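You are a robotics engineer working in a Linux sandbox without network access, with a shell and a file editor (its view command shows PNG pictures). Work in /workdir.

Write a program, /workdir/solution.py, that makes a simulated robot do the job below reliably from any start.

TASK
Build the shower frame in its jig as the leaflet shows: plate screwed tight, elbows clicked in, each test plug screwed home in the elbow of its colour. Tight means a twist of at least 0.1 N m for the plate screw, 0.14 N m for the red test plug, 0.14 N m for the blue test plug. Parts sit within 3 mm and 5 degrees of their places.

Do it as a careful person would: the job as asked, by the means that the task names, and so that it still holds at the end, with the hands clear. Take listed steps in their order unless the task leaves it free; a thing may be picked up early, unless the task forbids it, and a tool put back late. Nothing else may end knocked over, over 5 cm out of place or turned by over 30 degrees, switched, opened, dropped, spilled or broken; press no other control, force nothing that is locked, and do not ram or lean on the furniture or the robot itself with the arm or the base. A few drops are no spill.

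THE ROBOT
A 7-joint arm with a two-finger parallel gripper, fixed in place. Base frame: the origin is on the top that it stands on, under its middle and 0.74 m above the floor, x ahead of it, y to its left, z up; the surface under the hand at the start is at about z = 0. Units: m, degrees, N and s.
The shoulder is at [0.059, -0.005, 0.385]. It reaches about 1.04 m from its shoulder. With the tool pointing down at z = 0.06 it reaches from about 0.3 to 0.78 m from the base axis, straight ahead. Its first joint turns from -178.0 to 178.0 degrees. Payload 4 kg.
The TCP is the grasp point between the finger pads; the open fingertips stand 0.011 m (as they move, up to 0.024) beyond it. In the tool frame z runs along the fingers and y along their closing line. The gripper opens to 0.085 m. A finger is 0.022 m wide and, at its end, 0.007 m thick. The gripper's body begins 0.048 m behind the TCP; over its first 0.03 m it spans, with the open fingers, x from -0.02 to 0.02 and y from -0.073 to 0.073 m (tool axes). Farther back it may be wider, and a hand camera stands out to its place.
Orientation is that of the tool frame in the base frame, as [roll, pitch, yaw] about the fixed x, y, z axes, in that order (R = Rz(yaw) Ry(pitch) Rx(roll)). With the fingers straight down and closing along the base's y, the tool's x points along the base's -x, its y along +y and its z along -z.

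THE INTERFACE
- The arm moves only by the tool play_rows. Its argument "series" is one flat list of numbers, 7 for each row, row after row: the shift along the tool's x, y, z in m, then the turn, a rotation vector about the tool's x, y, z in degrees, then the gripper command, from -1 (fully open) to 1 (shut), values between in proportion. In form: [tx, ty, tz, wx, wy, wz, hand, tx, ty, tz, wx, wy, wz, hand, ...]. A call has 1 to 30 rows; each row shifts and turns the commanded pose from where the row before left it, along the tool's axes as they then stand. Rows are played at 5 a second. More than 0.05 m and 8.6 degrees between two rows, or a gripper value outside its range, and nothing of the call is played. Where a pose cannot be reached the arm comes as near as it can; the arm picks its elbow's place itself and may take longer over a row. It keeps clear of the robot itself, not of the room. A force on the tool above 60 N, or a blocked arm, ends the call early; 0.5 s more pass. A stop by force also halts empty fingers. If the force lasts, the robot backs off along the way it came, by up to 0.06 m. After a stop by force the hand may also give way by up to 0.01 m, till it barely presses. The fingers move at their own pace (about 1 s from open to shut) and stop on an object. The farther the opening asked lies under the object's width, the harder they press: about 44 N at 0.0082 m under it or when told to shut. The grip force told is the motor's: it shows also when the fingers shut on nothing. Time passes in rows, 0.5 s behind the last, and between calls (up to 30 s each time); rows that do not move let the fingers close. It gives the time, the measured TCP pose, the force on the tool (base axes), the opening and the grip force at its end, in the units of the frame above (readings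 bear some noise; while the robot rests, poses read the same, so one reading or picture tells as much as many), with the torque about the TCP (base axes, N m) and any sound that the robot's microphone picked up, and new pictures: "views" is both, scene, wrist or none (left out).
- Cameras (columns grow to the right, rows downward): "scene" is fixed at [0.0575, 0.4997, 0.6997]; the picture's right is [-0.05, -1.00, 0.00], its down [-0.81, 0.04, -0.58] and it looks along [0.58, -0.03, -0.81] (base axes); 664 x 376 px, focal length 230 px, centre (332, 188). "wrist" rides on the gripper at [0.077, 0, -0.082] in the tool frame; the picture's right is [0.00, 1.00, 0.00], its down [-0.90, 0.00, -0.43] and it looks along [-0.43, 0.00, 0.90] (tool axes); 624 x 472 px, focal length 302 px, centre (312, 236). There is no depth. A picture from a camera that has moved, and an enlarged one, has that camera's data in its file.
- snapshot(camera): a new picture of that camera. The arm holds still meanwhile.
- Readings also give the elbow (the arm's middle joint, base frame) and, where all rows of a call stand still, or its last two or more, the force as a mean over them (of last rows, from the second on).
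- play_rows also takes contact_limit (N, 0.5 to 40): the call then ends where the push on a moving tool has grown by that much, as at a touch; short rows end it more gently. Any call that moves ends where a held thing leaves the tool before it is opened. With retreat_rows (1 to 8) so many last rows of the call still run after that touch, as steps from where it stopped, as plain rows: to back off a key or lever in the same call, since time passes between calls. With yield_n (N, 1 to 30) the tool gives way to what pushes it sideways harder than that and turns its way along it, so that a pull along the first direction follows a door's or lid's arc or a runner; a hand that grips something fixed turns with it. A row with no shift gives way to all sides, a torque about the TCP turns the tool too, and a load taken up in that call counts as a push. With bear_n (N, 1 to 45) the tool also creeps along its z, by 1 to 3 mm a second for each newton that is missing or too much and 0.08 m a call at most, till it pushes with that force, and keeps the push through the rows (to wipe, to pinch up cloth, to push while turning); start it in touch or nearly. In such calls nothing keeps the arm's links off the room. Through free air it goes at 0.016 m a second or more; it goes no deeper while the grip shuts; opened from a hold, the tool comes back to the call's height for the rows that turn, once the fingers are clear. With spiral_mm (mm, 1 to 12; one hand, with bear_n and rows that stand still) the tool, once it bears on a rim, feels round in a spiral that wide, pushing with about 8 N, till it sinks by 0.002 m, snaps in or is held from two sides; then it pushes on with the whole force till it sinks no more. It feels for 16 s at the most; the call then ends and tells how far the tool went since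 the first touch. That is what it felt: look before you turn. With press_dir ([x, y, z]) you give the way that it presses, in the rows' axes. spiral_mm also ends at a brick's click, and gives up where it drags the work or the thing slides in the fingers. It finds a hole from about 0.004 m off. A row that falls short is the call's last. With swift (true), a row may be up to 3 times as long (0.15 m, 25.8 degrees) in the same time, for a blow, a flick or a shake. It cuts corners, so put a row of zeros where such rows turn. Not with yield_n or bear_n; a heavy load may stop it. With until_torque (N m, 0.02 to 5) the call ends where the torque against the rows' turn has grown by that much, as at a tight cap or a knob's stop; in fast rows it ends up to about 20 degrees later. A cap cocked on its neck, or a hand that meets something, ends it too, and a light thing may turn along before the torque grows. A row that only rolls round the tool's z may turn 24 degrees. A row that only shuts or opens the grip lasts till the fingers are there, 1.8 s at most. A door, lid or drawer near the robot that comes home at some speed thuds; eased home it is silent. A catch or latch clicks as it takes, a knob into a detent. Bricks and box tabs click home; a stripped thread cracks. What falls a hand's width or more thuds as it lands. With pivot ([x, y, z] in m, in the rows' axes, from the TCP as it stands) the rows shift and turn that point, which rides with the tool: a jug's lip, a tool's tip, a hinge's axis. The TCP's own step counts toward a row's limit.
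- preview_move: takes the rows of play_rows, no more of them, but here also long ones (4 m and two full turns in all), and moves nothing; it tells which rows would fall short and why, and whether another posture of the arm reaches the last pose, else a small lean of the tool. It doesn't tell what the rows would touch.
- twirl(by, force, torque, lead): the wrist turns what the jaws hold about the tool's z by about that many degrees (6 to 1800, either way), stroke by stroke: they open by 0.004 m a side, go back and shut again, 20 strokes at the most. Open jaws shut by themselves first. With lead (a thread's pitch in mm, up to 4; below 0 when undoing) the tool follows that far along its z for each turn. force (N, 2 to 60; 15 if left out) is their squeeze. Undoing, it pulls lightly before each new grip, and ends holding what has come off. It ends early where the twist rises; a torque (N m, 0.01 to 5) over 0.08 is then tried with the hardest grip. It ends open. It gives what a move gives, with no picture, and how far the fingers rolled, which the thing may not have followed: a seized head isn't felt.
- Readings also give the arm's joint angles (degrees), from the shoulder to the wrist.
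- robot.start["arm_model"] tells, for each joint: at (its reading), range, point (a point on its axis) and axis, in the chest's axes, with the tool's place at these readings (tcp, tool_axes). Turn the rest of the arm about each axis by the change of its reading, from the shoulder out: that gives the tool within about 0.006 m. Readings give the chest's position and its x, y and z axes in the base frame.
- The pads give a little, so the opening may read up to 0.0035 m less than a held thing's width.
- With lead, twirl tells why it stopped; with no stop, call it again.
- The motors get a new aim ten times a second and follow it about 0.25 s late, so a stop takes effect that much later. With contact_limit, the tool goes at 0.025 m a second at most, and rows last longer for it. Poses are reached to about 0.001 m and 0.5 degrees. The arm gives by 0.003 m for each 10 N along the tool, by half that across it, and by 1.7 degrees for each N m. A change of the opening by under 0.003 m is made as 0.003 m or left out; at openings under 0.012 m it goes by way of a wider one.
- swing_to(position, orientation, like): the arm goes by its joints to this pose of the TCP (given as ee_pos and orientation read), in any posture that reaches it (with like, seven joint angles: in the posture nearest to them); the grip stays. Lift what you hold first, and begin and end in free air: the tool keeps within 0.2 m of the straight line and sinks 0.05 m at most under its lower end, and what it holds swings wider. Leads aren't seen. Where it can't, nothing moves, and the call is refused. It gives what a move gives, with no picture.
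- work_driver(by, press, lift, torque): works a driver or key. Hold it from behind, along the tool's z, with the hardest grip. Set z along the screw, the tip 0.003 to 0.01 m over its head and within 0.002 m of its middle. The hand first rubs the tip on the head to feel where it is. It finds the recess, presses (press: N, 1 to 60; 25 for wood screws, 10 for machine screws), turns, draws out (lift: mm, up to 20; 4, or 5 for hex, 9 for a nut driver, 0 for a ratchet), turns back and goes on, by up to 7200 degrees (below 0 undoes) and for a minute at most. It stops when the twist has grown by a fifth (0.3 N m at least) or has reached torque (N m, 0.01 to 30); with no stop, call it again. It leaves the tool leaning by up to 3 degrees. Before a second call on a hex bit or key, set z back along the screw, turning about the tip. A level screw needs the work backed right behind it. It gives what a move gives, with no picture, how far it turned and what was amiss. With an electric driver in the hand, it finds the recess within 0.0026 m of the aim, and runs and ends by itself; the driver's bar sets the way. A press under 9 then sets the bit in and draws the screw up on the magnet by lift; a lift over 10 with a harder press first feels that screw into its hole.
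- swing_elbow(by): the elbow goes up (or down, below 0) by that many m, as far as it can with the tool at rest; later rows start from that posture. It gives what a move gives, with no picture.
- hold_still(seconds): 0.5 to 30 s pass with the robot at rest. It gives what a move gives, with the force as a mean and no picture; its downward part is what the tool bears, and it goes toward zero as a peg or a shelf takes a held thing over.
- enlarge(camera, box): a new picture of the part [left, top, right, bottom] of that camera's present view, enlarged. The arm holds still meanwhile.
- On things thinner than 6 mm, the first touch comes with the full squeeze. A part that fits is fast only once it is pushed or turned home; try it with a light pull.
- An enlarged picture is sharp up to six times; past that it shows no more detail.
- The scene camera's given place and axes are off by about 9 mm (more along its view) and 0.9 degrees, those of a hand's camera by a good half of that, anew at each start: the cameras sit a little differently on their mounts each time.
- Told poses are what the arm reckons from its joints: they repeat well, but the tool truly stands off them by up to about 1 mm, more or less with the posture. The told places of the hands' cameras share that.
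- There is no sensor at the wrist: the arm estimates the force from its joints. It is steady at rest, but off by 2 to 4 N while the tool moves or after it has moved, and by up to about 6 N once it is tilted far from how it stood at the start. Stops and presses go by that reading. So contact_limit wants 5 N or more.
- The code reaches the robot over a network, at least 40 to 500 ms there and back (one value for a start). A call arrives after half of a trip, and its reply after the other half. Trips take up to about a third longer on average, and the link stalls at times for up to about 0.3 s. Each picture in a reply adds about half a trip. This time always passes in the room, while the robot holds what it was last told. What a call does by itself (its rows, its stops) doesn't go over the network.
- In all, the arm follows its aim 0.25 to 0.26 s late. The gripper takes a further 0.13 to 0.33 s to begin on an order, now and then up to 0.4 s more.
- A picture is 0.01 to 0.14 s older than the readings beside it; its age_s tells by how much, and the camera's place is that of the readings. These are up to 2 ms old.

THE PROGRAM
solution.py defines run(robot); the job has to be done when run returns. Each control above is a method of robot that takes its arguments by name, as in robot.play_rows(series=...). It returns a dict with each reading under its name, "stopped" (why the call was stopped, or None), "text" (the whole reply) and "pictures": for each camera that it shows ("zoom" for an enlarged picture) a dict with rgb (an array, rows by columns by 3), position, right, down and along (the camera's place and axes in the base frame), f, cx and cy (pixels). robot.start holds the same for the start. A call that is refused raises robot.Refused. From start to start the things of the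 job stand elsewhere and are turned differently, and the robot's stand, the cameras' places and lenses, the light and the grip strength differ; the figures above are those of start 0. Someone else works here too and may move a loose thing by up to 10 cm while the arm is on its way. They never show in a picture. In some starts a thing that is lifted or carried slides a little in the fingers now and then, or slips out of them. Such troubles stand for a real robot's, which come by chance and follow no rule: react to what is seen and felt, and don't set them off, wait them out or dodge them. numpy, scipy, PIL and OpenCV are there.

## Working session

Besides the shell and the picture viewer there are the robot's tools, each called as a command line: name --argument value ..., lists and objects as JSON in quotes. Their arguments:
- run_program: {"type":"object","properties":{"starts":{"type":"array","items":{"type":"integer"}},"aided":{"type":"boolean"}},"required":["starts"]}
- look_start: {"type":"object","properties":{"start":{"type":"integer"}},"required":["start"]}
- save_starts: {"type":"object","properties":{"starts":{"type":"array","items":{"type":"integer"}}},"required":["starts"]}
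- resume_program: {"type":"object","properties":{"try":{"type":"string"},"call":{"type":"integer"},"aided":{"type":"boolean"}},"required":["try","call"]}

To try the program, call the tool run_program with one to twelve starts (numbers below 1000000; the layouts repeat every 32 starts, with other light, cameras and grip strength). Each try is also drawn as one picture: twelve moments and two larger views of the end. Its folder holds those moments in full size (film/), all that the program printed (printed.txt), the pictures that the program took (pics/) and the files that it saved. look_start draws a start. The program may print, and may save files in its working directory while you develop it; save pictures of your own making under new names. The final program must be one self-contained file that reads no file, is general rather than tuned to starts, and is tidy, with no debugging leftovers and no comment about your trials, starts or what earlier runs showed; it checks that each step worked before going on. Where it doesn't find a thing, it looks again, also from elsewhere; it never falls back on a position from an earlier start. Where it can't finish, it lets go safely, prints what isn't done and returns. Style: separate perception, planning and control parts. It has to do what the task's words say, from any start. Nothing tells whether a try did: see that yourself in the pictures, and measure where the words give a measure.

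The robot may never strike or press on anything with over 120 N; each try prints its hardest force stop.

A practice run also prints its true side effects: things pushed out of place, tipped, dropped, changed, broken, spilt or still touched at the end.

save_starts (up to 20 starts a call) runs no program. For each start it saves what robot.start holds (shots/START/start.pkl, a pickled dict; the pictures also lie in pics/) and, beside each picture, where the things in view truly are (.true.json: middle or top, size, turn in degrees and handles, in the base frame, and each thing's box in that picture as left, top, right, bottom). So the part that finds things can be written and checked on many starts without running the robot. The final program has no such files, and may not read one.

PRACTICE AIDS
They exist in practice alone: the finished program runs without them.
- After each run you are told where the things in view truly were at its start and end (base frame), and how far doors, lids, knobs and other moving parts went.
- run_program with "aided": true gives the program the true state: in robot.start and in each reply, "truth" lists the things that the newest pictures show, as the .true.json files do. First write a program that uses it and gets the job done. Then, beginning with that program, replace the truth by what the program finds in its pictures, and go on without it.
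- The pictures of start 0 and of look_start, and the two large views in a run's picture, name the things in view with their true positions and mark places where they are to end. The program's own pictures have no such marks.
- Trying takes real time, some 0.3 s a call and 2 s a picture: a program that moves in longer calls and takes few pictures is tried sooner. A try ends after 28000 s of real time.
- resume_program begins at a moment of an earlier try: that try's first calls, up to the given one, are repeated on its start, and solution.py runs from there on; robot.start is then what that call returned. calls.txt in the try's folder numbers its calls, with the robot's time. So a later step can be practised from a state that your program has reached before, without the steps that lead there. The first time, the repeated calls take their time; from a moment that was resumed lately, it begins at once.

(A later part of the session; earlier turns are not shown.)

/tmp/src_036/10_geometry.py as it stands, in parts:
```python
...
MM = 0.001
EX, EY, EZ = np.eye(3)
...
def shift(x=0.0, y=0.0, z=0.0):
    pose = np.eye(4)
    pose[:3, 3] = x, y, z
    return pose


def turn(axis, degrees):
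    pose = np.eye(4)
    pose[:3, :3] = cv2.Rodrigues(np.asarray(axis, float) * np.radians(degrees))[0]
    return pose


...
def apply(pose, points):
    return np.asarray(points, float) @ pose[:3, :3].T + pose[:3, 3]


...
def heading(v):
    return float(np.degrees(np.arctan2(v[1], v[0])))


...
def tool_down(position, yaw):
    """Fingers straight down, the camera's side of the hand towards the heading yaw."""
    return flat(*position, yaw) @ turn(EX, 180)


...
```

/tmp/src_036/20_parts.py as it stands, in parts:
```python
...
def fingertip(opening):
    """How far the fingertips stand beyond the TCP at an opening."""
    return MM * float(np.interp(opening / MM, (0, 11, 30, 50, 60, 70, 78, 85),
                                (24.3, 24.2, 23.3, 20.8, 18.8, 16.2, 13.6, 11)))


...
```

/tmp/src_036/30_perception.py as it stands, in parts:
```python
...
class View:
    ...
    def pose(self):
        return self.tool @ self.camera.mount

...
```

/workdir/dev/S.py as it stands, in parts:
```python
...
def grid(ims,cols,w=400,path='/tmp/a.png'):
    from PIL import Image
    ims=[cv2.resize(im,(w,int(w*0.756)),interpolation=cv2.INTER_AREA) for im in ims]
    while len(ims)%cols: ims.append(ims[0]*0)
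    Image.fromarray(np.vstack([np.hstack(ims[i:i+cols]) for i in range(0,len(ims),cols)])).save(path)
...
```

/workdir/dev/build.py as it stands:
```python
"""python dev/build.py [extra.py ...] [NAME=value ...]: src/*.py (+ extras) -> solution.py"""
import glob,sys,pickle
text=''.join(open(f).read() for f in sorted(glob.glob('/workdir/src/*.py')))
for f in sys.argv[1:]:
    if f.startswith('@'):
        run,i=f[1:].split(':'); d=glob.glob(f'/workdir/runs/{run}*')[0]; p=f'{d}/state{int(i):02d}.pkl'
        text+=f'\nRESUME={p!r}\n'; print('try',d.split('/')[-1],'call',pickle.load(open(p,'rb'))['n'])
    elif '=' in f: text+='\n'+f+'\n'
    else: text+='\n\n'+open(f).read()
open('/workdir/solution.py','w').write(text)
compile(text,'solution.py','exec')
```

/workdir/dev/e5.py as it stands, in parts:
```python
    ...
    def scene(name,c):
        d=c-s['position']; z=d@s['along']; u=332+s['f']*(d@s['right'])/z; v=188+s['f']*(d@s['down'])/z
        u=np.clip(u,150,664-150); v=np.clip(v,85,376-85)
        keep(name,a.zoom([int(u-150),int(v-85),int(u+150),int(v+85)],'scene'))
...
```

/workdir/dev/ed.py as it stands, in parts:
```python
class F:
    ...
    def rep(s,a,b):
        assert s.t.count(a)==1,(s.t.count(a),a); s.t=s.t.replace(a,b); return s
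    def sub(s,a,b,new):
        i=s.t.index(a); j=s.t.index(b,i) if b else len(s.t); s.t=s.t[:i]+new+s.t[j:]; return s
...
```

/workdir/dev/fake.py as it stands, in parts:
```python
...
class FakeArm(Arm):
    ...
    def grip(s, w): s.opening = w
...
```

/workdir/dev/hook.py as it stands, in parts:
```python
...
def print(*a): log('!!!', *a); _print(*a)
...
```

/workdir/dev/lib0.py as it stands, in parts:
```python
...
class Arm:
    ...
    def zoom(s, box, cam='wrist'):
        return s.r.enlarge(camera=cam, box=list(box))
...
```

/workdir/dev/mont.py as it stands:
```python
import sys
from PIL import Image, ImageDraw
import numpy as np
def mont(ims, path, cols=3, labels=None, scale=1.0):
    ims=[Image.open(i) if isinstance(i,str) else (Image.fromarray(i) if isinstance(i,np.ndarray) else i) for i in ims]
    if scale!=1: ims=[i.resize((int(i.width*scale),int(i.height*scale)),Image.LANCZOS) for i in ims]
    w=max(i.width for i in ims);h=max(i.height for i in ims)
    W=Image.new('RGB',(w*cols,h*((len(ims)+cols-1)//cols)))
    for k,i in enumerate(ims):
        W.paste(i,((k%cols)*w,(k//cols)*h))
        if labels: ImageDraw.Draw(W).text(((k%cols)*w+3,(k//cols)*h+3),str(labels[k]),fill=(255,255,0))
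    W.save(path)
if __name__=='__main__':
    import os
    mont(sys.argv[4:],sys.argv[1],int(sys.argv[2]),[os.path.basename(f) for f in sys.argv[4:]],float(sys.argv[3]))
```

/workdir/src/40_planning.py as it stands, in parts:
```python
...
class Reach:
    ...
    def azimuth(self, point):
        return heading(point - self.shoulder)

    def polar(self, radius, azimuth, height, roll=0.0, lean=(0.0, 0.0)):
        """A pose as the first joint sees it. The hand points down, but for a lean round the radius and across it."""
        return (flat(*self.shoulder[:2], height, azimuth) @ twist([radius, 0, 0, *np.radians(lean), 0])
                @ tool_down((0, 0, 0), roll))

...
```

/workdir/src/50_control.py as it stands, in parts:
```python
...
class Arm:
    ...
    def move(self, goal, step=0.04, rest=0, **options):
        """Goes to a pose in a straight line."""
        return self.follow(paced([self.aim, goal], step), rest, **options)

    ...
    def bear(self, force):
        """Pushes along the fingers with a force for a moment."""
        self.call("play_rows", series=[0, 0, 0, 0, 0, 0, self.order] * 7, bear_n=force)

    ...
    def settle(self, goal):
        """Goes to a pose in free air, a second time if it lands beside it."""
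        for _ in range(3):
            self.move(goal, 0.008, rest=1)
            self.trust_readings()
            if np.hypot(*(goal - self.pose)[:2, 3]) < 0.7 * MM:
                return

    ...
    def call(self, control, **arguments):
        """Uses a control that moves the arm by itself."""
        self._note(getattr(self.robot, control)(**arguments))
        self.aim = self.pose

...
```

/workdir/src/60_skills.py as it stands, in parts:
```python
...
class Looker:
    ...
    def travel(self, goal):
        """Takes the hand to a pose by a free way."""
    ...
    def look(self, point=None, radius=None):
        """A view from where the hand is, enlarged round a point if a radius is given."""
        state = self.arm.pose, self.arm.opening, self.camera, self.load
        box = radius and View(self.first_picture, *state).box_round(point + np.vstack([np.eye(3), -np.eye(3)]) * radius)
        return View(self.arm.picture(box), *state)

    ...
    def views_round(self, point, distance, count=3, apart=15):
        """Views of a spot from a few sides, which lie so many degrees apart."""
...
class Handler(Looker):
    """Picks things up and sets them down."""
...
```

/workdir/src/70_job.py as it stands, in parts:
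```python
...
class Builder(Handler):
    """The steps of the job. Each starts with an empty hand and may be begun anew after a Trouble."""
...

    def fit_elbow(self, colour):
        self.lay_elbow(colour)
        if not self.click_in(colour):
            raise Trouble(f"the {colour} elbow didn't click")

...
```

```bash
cd /workdir; cat > dev/x1.py <<'E'
def press_down(self, tool, opening, height, done):
    arm = self.arm
    arm.grip(opening); self.travel(shift(z=height) @ tool)
    arm.move(shift(z=-5 * MM) @ tool, 0.002, contact_limit=6)
    arm.bear(35)
    def row(*v): 
        arm.call("play_rows", series=[*v, arm.order] + [0,0,0,0,0,0,arm.order] * 3, bear_n=45); print(v, arm.pose[:3,3]*1e3, arm.force, arm.heard, [t['tilt'] for t in arm.robot.truth if 'red elbow' in t['name']])
    for k in (3, 4):
        for d in (2.5, -5, 2.5):
            v = [0] * 6; v[k] = d
            if not done(): row(*v)
    for k in (0, 1):
        for d in (0.002, -0.004, 0.002):
            v = [0] * 6; v[k] = d
            if not done(): row(*v)
    arm.bear(2); arm.move(shift(z=0.03 + height) @ arm.aim, 0.01)
    self.views_round(self.scene.elbows['red'].pose[:3,3], 0.2, 1)
    for lean in ((0, -35), (35, 0), (-35, 0)):
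        t = self.reach.polar(0.4, 39, 0, 0, lean); t[:3, 3] = self.scene.elbows['red'].pose[:3,3] - t[:3, :3] @ (self.camera.mount[:3, 3] + 0.24 * turn(EY, -17)[:3, 2])
        with contextlib.suppress(NoWay): self.travel(t); self.look(self.scene.elbows['red'].pose[:3,3] + 0.02 * EZ, 0.04)
    raise SystemError('end')
Handler.press_down = press_down
E
python dev/build.py dev/hook.py dev/x1.py @039_start141:98 STOP=17
```

```text
try 039_start141 call 1158
```

resume_program --try "039_start141" --call 1158 --aided true

```text
start 141: the program ran to its end; ended at 2462 s after 34 calls; force stops 0; side effects: none; picture: runs/042_start141/film.png
truly, at the start (base frame, m): housed stud middle [0.293, 0.672, 0.032], turned -37.0 degrees; housed stud middle [0.312, -0.037, 0.032], turned 179.0 degrees; drilled noggin middle [0.253, 0.525, 0.016], turned -6.0 degrees; clip noggin middle [0.267, 0.392, 0.029], turned 0.0 degrees; mixer plate middle [0.484, 0.211, 0.01], turned -84.0 degrees; red elbow tail middle [0.238, -0.224, 0.02], turned -96.0 degrees; red test plug middle [0.529, -0.097, 0.019], turned 113.0 degrees; blue elbow tail middle [0.203, -0.132, 0.02], turned -108.0 degrees; blue test plug middle [0.37, -0.162, 0.019], turned 170.0 degrees; leaflet middle [0.634, 0.165, 0.133], turned -90.0 degrees
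truly, at the end (base frame, m): housed stud middle [0.296, 0.301, 0.047], turned 180.0 degrees; housed stud middle [0.296, 0.031, 0.047], turned 0.0 degrees; drilled noggin middle [0.357, 0.166, 0.062], turned 90.0 degrees; clip noggin middle [0.236, 0.165, 0.075], turned 90.0 degrees; mixer plate middle [0.358, 0.165, 0.087], turned -90.0 degrees; plate screw middle [0.357, 0.141, 0.075], turned -124.0 degrees; red elbow tail middle [0.278, 0.24, 0.101], turned -90.0 degrees; red test plug middle [0.358, 0.241, 0.13], turned 1.0 degrees; blue elbow tail middle [0.277, 0.091, 0.101], turned -90.0 degrees; blue test plug middle [0.37, -0.162, 0.019], turned 170.0 degrees; leaflet middle [0.634, 0.165, 0.133], turned -90.0 degrees
(0, 0, 0, 2.5, 0, 0) [358.6 239.9 150.5] [-7.2 -9.7 44.3] [] [0]
(0, 0, 0, -5, 0, 0) [359.2 244.6 148.2] [-7.92  1.33 39.85] [] [0]
(0, 0, 0, 2.5, 0, 0) [359.1 242.5 149.5] [-7.47 -1.33 44.7 ] [] [0]
(0, 0, 0, 0, 2.5, 0) [358.3 242.6 149.9] [-9.11 -0.17 44.26] [] [0]
(0, 0, 0, 0, -5, 0) [360.5 242.3 149.8] [-8.18 -1.79 45.54] [] [1]
(0, 0, 0, 0, 2.5, 0) [359.2 242.3 149.7] [-8.74 -2.67 44.52] [] [0]
(0.002, 0, 0, 0, 0, 0) [359.5 242.5 149.7] [-12.12  -2.23  44.61] [] [0]
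(-0.004, 0, 0, 0, 0, 0) [359.1 242.6 149.7] [-5.17 -3.1  44.05] [] [0]
(0.002, 0, 0, 0, 0, 0) [359.2 242.7 149.7] [-8.73 -3.08 45.78] [] [0]
(0, 0.002, 0, 0, 0, 0) [359.4 241.5 149.6] [-9.46 -1.1  44.94] [] [0]
(0, -0.004, 0, 0, 0, 0) [359.2 243.9 149.5] [-8.32 -4.8  44.75] [] [0]
(0, 0.002, 0, 0, 0, 0) [359.1 243.3 149.5] [-8.14 -2.32 44.3 ] [] [0]
SystemError: end
```

```bash
cd /workdir; ls runs/042_start141/pics | grep zoom | grep png; cd dev; python - <<'E'
from S import *
from PIL import Image
fs=sorted(glob.glob('/workdir/runs/042_start141/pics/*zoom.png'))[-3:]
grid([np.array(Image.open(f).convert('RGB')) for f in fs],3,520)
E
```

```text
1259_zoom.png
1261_zoom.png
```

View /tmp/a.png

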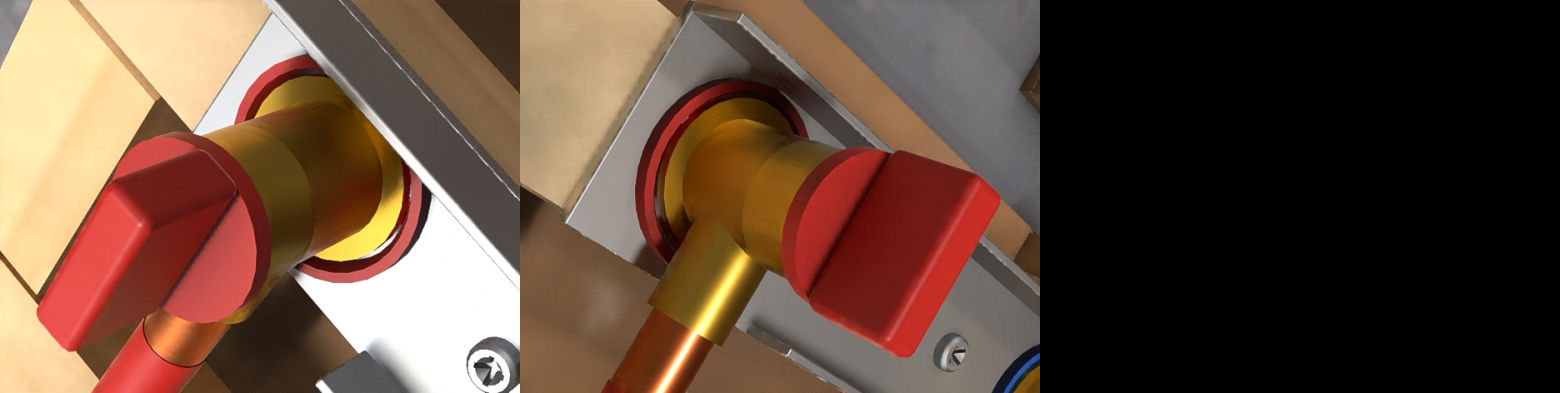

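```bash
cd /workdir; for r in 036_start118 036_start127 039_start143 039_start148; do echo $r; awk '/heard: pop/{p=1} p&&/heard|bear_n.: (25|35|45)/' runs/$r/log.txt | sed 's/play_rows//; s/ T\[.*ez0...//; s/stopped in row.*got//' | cut -c1-170 | head -9; done; grep -n "stops so far" -r runs/039_start141/printed.txt | head -2; tail -3 runs/039_start141/calls.txt | cut -c1-300
```

```text
036_start118
  #678  7 {'contact_limit': 6} t1431.0 [355.7, -7.7, 156.8] [179.9, -1.4, -90.2] F[-0.6, -1.0, 0.0] heard: pop 
  #679  1  t1432.5 [355.9, -7.7, 156.9] [179.9, -1.3, -90.2] F[-0.6, -0.9, 0.1] heard: snap
036_start127
  #592  7 {'contact_limit': 6} t1310.2 [357.4, 242.3, 160.2] [179.6, 1.1, 0.2] F[0.1, -0.1, 5.3] heard: pop
  #593  1  t1311.8 [357.9, 242.5, 159.3] [179.5, 1.2, 0.2] F[1.5, 0.6, 1.7] heard: snap
039_start143
  #912 swing_to 0 {'like': [25, 25, 0, 127, 0, 28, 63]} t1912.9 [355.2, 140.2, 179.2] [180.0, 0.2, 88.3] F[-0.3, -0.2, 1.6] heard: pop
  #930  7 {'bear_n': 25} t1960.6 [357.0, 141.4, 171.2] [-179.8, -0.3, 25.4] F[-2.3, 1.4, 25.8]
  #931  7 {'bear_n': 35} t1962.8 [357.3, 141.6, 171.0] [-179.9, -0.4, 25.4] F[-2.2, 0.3, 35.6]
  #932  7 {'bear_n': 45} t1964.9 [357.6, 141.6, 170.8] [-179.9, -0.4, 25.5] F[-4.2, -0.6, 45.7]
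  #951  5  t1999.2 [269.9, 140.0, 120.3] [-180.0, 12.2, 0.4] F[3.5, -3.3, -6.3] heard: snap
  #968  7 {'bear_n': 25} t2036.9 [355.5, 141.7, 171.4] [-179.9, -0.1, 25.8] F[-3.3, -3.0, 24.6]
  #969  7 {'bear_n': 35} t2039.0 [355.5, 141.6, 171.3] [-180.0, -0.2, 25.8] F[-3.8, -3.7, 34.5]
  #970  7 {'bear_n': 45} t2041.2 [355.8, 141.6, 171.2] [180.0, -0.3, 25.7] F[-5.5, -4.7, 44.8]
  #971  7  t2043.4 [356.7, 141.9, 170.9] [180.0, -0.3, 25.8] F[-6.4, -4.7, 50.9] heard: pop
039_start148
  #887 swing_to 0 {'like': [39, 30, 0, 117, 0, 34, 110]} t1661.9 [356.4, 242.1, 178.9] [180.0, 0.0, 149.7] F[0.5, 0.1, -0.3] heard: pop
  #922  7 {'bear_n': 25} t1720.9 [354.2, 92.3, 176.3] [179.9, -0.1, 17.6] F[-2.9, -1.7, 24.6]
  #923  7 {'bear_n': 35} t1722.8 [354.4, 92.3, 176.2] [179.8, -0.2, 17.6] F[-3.4, -2.8, 34.5]
  #924  7 {'bear_n': 45} t1724.8 [355.2, 92.5, 176.0] [179.9, -0.4, 17.6] F[-4.6, -1.7, 44.6] heard: pop
  #926  7 {'bear_n': 2} t1728.7 [354.0, 92.0, 176.4] [179.8, -0.1, 17.6] F[1.1, -0.4, 3.6] heard: snap
  #996 swing_to 0 {'like': [17, 24, 0, 130, 0, 26, 105]} t1879.2 [355.1, 92.1, 179.8] [-179.7, 0.0, 121.8] F[-1.0, 0.8, 0.1] heard: pop
  #1042  7 {'bear_n': 25} t1969.9 [356.1, 90.9, 170.6] [-179.8, -0.5, 17.2] F[-2.0, -0.2, 25.4]
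  #1043  7 {'bear_n': 35} t1971.9 [356.6, 91.0, 170.5] [-179.8, -0.5, 17.2] F[-3.9, -0.8, 35.9]
  #1044  7 {'bear_n': 45} t1973.8 [356.6, 91.4, 170.6] [-179.9, -0.7, 17.2] F[-4.1, -1.8, 43.5]
1156 2384.8 s play_rows
1157 2387.1 s play_rows
1158 2389.3 s play_rows
```

```bash
cd /workdir; cat > dev/x1.py <<'E'
def click_in(self, colour):
    arm, elbow = self.arm, self.scene.elbows[colour]
    def say(w): print(w, arm.pose[:3,3]*1e3, arm.force, arm.heard, [(t['centre'], t['tilt']) for t in arm.robot.truth if 'red elbow' in t['name']])
    yaw = heading(elbow.pose[:3, 0]) + 180
    for x, z in ((0.033, 0.0225), (0.165, 0.028)):
        tool = tool_down(apply(elbow.pose, (x, 0, z)) + fingertip(0) * EZ, yaw)
        arm.grip(0); self.travel(shift(z=0.07) @ tool); arm.settle(shift(z=0.05) @ tool)
        arm.move(shift(z=-5 * MM) @ tool, 0.002, contact_limit=6); say('touch')
        for f in (25, 45) if x < 0.1 else (4,):
            arm.bear(f); say(f)
        arm.bear(2); arm.move(shift(z=0.08) @ arm.aim, 0.01); say('up')
    tool = tool_down(apply(elbow.pose, (0.045, 0, 0.004)) + fingertip(0.015) * EZ, yaw)
    arm.grip(0.03); self.travel(shift(z=0.09) @ tool); arm.settle(shift(z=0.05) @ tool); arm.move(tool, 0.004, contact_limit=8); arm.grip(0); say('grip')
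    arm.bear(45); say('bear')
    for k in (3, 4, 5):
        for d in (2, -4, 2):
            v = [0] * 6; v[k] = d
            arm.call("play_rows", series=[*v, arm.order] + [0,0,0,0,0,0,arm.order] * 3, bear_n=40); say(v)
    arm.bear(2); arm.grip(0.03); arm.move(shift(z=0.08) @ arm.aim, 0.01); say('up')
    raise SystemError('end')
Builder.click_in = click_in
E
python dev/build.py dev/hook.py dev/x1.py @039_start141:98 STOP=17
```

```text
try 039_start141 call 1158
```

resume_program --try "039_start141" --call 1158 --aided true

```text
start 141: the program ran to its end; ended at 2474 s after 37 calls; force stops 0; side effects: none; picture: runs/043_start141/film.png
truly, at the start (base frame, m): housed stud middle [0.293, 0.672, 0.032], turned -37.0 degrees; housed stud middle [0.312, -0.037, 0.032], turned 179.0 degrees; drilled noggin middle [0.253, 0.525, 0.016], turned -6.0 degrees; clip noggin middle [0.267, 0.392, 0.029], turned 0.0 degrees; mixer plate middle [0.484, 0.211, 0.01], turned -84.0 degrees; red elbow tail middle [0.238, -0.224, 0.02], turned -96.0 degrees; red test plug middle [0.529, -0.097, 0.019], turned 113.0 degrees; blue elbow tail middle [0.203, -0.132, 0.02], turned -108.0 degrees; blue test plug middle [0.37, -0.162, 0.019], turned 170.0 degrees; leaflet middle [0.634, 0.165, 0.133], turned -90.0 degrees
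truly, at the end (base frame, m): housed stud middle [0.296, 0.301, 0.047], turned 180.0 degrees; housed stud middle [0.296, 0.031, 0.047], turned 0.0 degrees; drilled noggin middle [0.357, 0.166, 0.062], turned 90.0 degrees; clip noggin middle [0.236, 0.165, 0.075], turned 90.0 degrees; mixer plate middle [0.357, 0.166, 0.088], turned -90.0 degrees; plate screw middle [0.357, 0.141, 0.075], turned -124.0 degrees; red elbow tail middle [0.276, 0.24, 0.101], turned -90.0 degrees; red test plug middle [0.357, 0.241, 0.13], turned 2.0 degrees; plate screw middle [0.357, 0.191, 0.075], turned 29.0 degrees; blue elbow tail middle [0.276, 0.091, 0.101], turned -90.0 degrees; blue test plug middle [0.37, -0.162, 0.019], turned 170.0 degrees; leaflet middle [0.634, 0.165, 0.133], turned -90.0 degrees
touch [325.4 240.1 127.9] [-0.7 -1.2  2.6] [] [([0.277, 0.241, 0.101], 0)]
25 [325.5 240.3 127.6] [-3.95 -3.91 22.31] [] [([0.277, 0.241, 0.101], 0)]
45 [325.2 240.2 127.4] [-7.23 -6.68 42.77] ['snap'] [([0.277, 0.241, 0.101], 0)]
up [324.5 240.3 208.4] [ 0.2 -0.6  0.6] ['snap'] [([0.277, 0.24, 0.101], 0)]
touch [193.2 240.1 132.4] [-0.6 -1.3  2. ] ['snap'] [([0.277, 0.24, 0.101], 0)]
4 [193.2 240.1 132.4] [-0.76 -1.55  3.98] ['snap'] [([0.277, 0.24, 0.101], 0)]
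up [192.9 240.  212. ] [-0.6  0.   1.4] ['snap'] [([0.277, 0.24, 0.101], 0)]
grip [313.1 240.1 110.5] [-1.11 -0.08  2.28] ['snap'] [([0.277, 0.24, 0.101], 0)]
bear [314.1 240.3 101.9] [-4.26 -5.32 32.46] ['snap'] [([0.277, 0.24, 0.101], 0)]
[0, 0, 0, 2, 0, 0] [314.2 240.4  99.6] [-3.43 -5.84 37.25] ['snap'] [([0.277, 0.24, 0.101], 0)]
[0, 0, 0, -4, 0, 0] [314.6 240.4  97.4] [-3.2  -6.05 37.32] ['snap'] [([0.277, 0.24, 0.101], 0)]
[0, 0, 0, 2, 0, 0] [314.5 240.5  96.2] [-3.86 -5.89 38.47] ['snap'] [([0.277, 0.24, 0.101], 0)]
[0, 0, 0, 0, 2, 0] [314.4 240.5  95.7] [-3.38 -5.47 38.74] ['snap'] [([0.277, 0.24, 0.101], 0)]
[0, 0, 0, 0, -4, 0] [314.5 240.5  94.3] [-4.47 -6.22 38.79] ['snap'] [([0.277, 0.24, 0.101], 0)]
[0, 0, 0, 0, 2, 0] [314.6 240.4  92.6] [-3.73 -5.89 38.78] ['snap'] [([0.277, 0.241, 0.101], 0)]
[0, 0, 0, 0, 0, 2] [314.5 240.3  90.1] [-3.87 -6.07 36.87] ['snap'] [([0.277, 0.241, 0.101], 0)]
[0, 0, 0, 0, 0, -4] [314.5 240.5  80. ] [-3.47 -3.24 26.34] ['snap'] [([0.277, 0.24, 0.101], 0)]
[0, 0, 0, 0, 0, 2] [314.9 240.6  76.1] [-4.15 -7.   36.3 ] ['snap'] [([0.277, 0.24, 0.101], 0)]
up [313.8 240.6 156.7] [-0.8  1.3  1.2] ['snap'] [([0.276, 0.24, 0.101], 0)]
SystemError: end
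```

```bash
cd /workdir/dev; cat > /tmp/e.py <<'E'
from ed import F
with F('src/70_job.py') as f:
    f.sub('    def click_in(self', '    def fit_elbow', '''    def click_in(self, colour):
        """Presses on an elbow's socket, or beside it if the plug is in it, till it snaps."""
        arm, elbow = self.arm, self.scene.elbows[colour]
        spot, opening, height = (0, 0, 40 * MM), 19 * MM, 0.012
        if self.scene.plugs[colour].riding:
            spot, opening, height = (36 * MM, 0, 23 * MM), 0, 0.07
        yaw = heading(elbow.pose[:3, 0]) + 180 if opening == 0 else self.reach.azimuth(elbow.pose[:3, 3])
        arm.heard = []
        return self.press_down(tool_down(apply(elbow.pose, spot) + fingertip(opening) * EZ, yaw), opening, height,
                               lambda: "snap" in arm.heard)

''')
with F('src/60_skills.py') as f:
    f.rep("        self.travel(shift(z=height) @ tool)\n        if not arm.move(shift(z=-5", "        self.travel(shift(z=height) @ tool)\n        arm.settle(shift(z=height - 2 * MM) @ tool)\n        if not arm.move(shift(z=-5")
E
PYTHONPATH=. python /tmp/e.py; cd ..; python dev/build.py dev/hook.py @039_start141:98 STOP=17
```

```text
try 039_start141 call 1158
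```

resume_program --try "039_start141" --call 1158 --aided true

```text
start 141: the program ran to its end; ended at 2428 s after 16 calls; force stops 0; side effects: none; picture: runs/044_start141/film.png
truly, at the start (base frame, m): housed stud middle [0.293, 0.672, 0.032], turned -37.0 degrees; housed stud middle [0.312, -0.037, 0.032], turned 179.0 degrees; drilled noggin middle [0.253, 0.525, 0.016], turned -6.0 degrees; clip noggin middle [0.267, 0.392, 0.029], turned 0.0 degrees; mixer plate middle [0.484, 0.211, 0.01], turned -84.0 degrees; red elbow tail middle [0.238, -0.224, 0.02], turned -96.0 degrees; red test plug middle [0.529, -0.097, 0.019], turned 113.0 degrees; blue elbow tail middle [0.203, -0.132, 0.02], turned -108.0 degrees; blue test plug middle [0.37, -0.162, 0.019], turned 170.0 degrees; leaflet middle [0.634, 0.165, 0.133], turned -90.0 degrees
truly, at the end (base frame, m): housed stud middle [0.296, 0.301, 0.047], turned 180.0 degrees; housed stud middle [0.296, 0.031, 0.047], turned 0.0 degrees; drilled noggin middle [0.357, 0.166, 0.062], turned 90.0 degrees; clip noggin middle [0.236, 0.165, 0.075], turned 90.0 degrees; mixer plate middle [0.358, 0.166, 0.088], turned -90.0 degrees; plate screw middle [0.357, 0.141, 0.075], turned -124.0 degrees; red elbow tail middle [0.277, 0.24, 0.101], turned -90.0 degrees; red test plug middle [0.358, 0.241, 0.13], turned 2.0 degrees; plate screw middle [0.357, 0.191, 0.075], turned 29.0 degrees; blue elbow tail middle [0.276, 0.091, 0.101], turned -90.0 degrees; blue test plug middle [0.37, -0.162, 0.019], turned 170.0 degrees; leaflet middle [0.634, 0.165, 0.133], turned -90.0 degrees
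red test plug tight: found no free way for the hand
red test plug tight: found no free way for the hand
red test plug tight: found no free way for the hand
red test plug tight: found no free way for the hand
red test plug tight: found no free way for the hand
red test plug tight: found no free way for the hand
red test plug tight: found no free way for the hand
<run_path>.Trouble: GAVE UP red test plug tight
```

```bash
cd /workdir; dev/L 044_start141 16 | cut -c1-150 | head -24
```

```text
=== 16 red test plug tight (call 1158,cpu 1)
  #1159 p 1  t2391.5 [357.9,239.9,212.4] [-179.9,0.1,39.0] F[-0.3,0.1,1.1] w85.2 g0
  #1160 swing_to 0 {'like': [48,13,0,122,0,45,0]} t2393.2 [272.8,234.8,264.9] [179.9,-0.3,47.7] F[-0.5,0.7,2.6] w85.2 g0
  #1162 swing_to 0 {'like': [17,23,0,116,-25,56,17]} t2396.0 [321.1,193.3,251.8] [-159.0,12.0,20.0] F[-0.7,0.1,1.0] w85.2 g0
 fit1 refit red elbow s0.59 n808 (357.6 240.2 80.9 y-179.84 t1.5) d[ 0.14 -0.24 -1.19][ 1.54 -0.08  0.03]
  #1164 p 1  t2398.8 [320.9,193.3,251.7] [-159.0,11.9,20.0] F[-0.7,0.1,0.9] w0.0 g36
  #1165 swing_to 0 {'like': [43,25,0,121,0,35,-42]} t2402.9 [322.1,239.9,199.1] [-179.9,0.1,0.1] F[-0.5,0.9,1.0] w0.0 g35
  #1166 p 4  t2404.5 [321.3,240.2,197.9] [-179.9,0.1,0.1] F[-0.2,1.2,1.4] w0.0 g36
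  #1167 p 30 {cl6} t2411.3 [321.8,239.9,139.9] [-179.9,0.1,0.1] F[-0.4,-0.4,2.3] w0.0 g36
  #1168 p 9 {cl6} t2413.8 [321.8,240.0,127.9] [-179.9,0.1,0.1] F[-0.7,0.1,3.3] w0.0 g35 stopped in row 9: contact
  #1169 p 7 {'bear_n': 25} t2416.0 [321.8,240.0,127.5] [-179.8,-0.2,0.0] F[-4.2,-3.0,24.7] w0.0 g39
  #1170 p 7 {'bear_n': 35} t2418.2 [321.8,240.1,127.4] [-179.8,-0.3,0.0] F[-5.7,-4.7,34.8] w0.0 g39
  #1171 p 7 {'bear_n': 45} t2420.4 [321.6,240.4,127.2] [-179.8,-0.5,0.0] F[-7.3,-6.3,44.5] w0.0 g39 heard: snap
  #1172 p 7 {'bear_n': 2} t2422.6 [321.8,240.1,128.5] [-179.9,0.1,0.1] F[-1.1,0.5,2.6] w0.0 g36
  #1173 p 13  t2426.0 [321.2,240.3,229.0] [-179.9,0.1,0.1] F[-1.2,-0.3,1.5] w0.0 g36
  #1174 p 1  t2427.4 [321.2,240.4,228.9] [-179.9,0.1,0.1] F[-1.2,-0.3,1.5] w14.0 g0
!!! red test plug tight: found no free way for the hand
!!! red test plug tight: found no free way for the hand
!!! red test plug tight: found no free way for the hand
!!! red test plug tight: found no free way for the hand
!!! red test plug tight: found no free way for the hand
!!! red test plug tight: found no free way for the hand
!!! red test plug tight: found no free way for the hand
  truth housed stud [0.296,0.301,0.047] 180.0 t0; housed stud [0.296,0.031,0.047] 0.0 t0; drilled noggin [0.357,0.166,0.062] 90.0 t0; clip noggin [0.2
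```

```bash
cd /workdir; python dev/build.py dev/hook.py dev/drill.py
```

```text
(no output)
```

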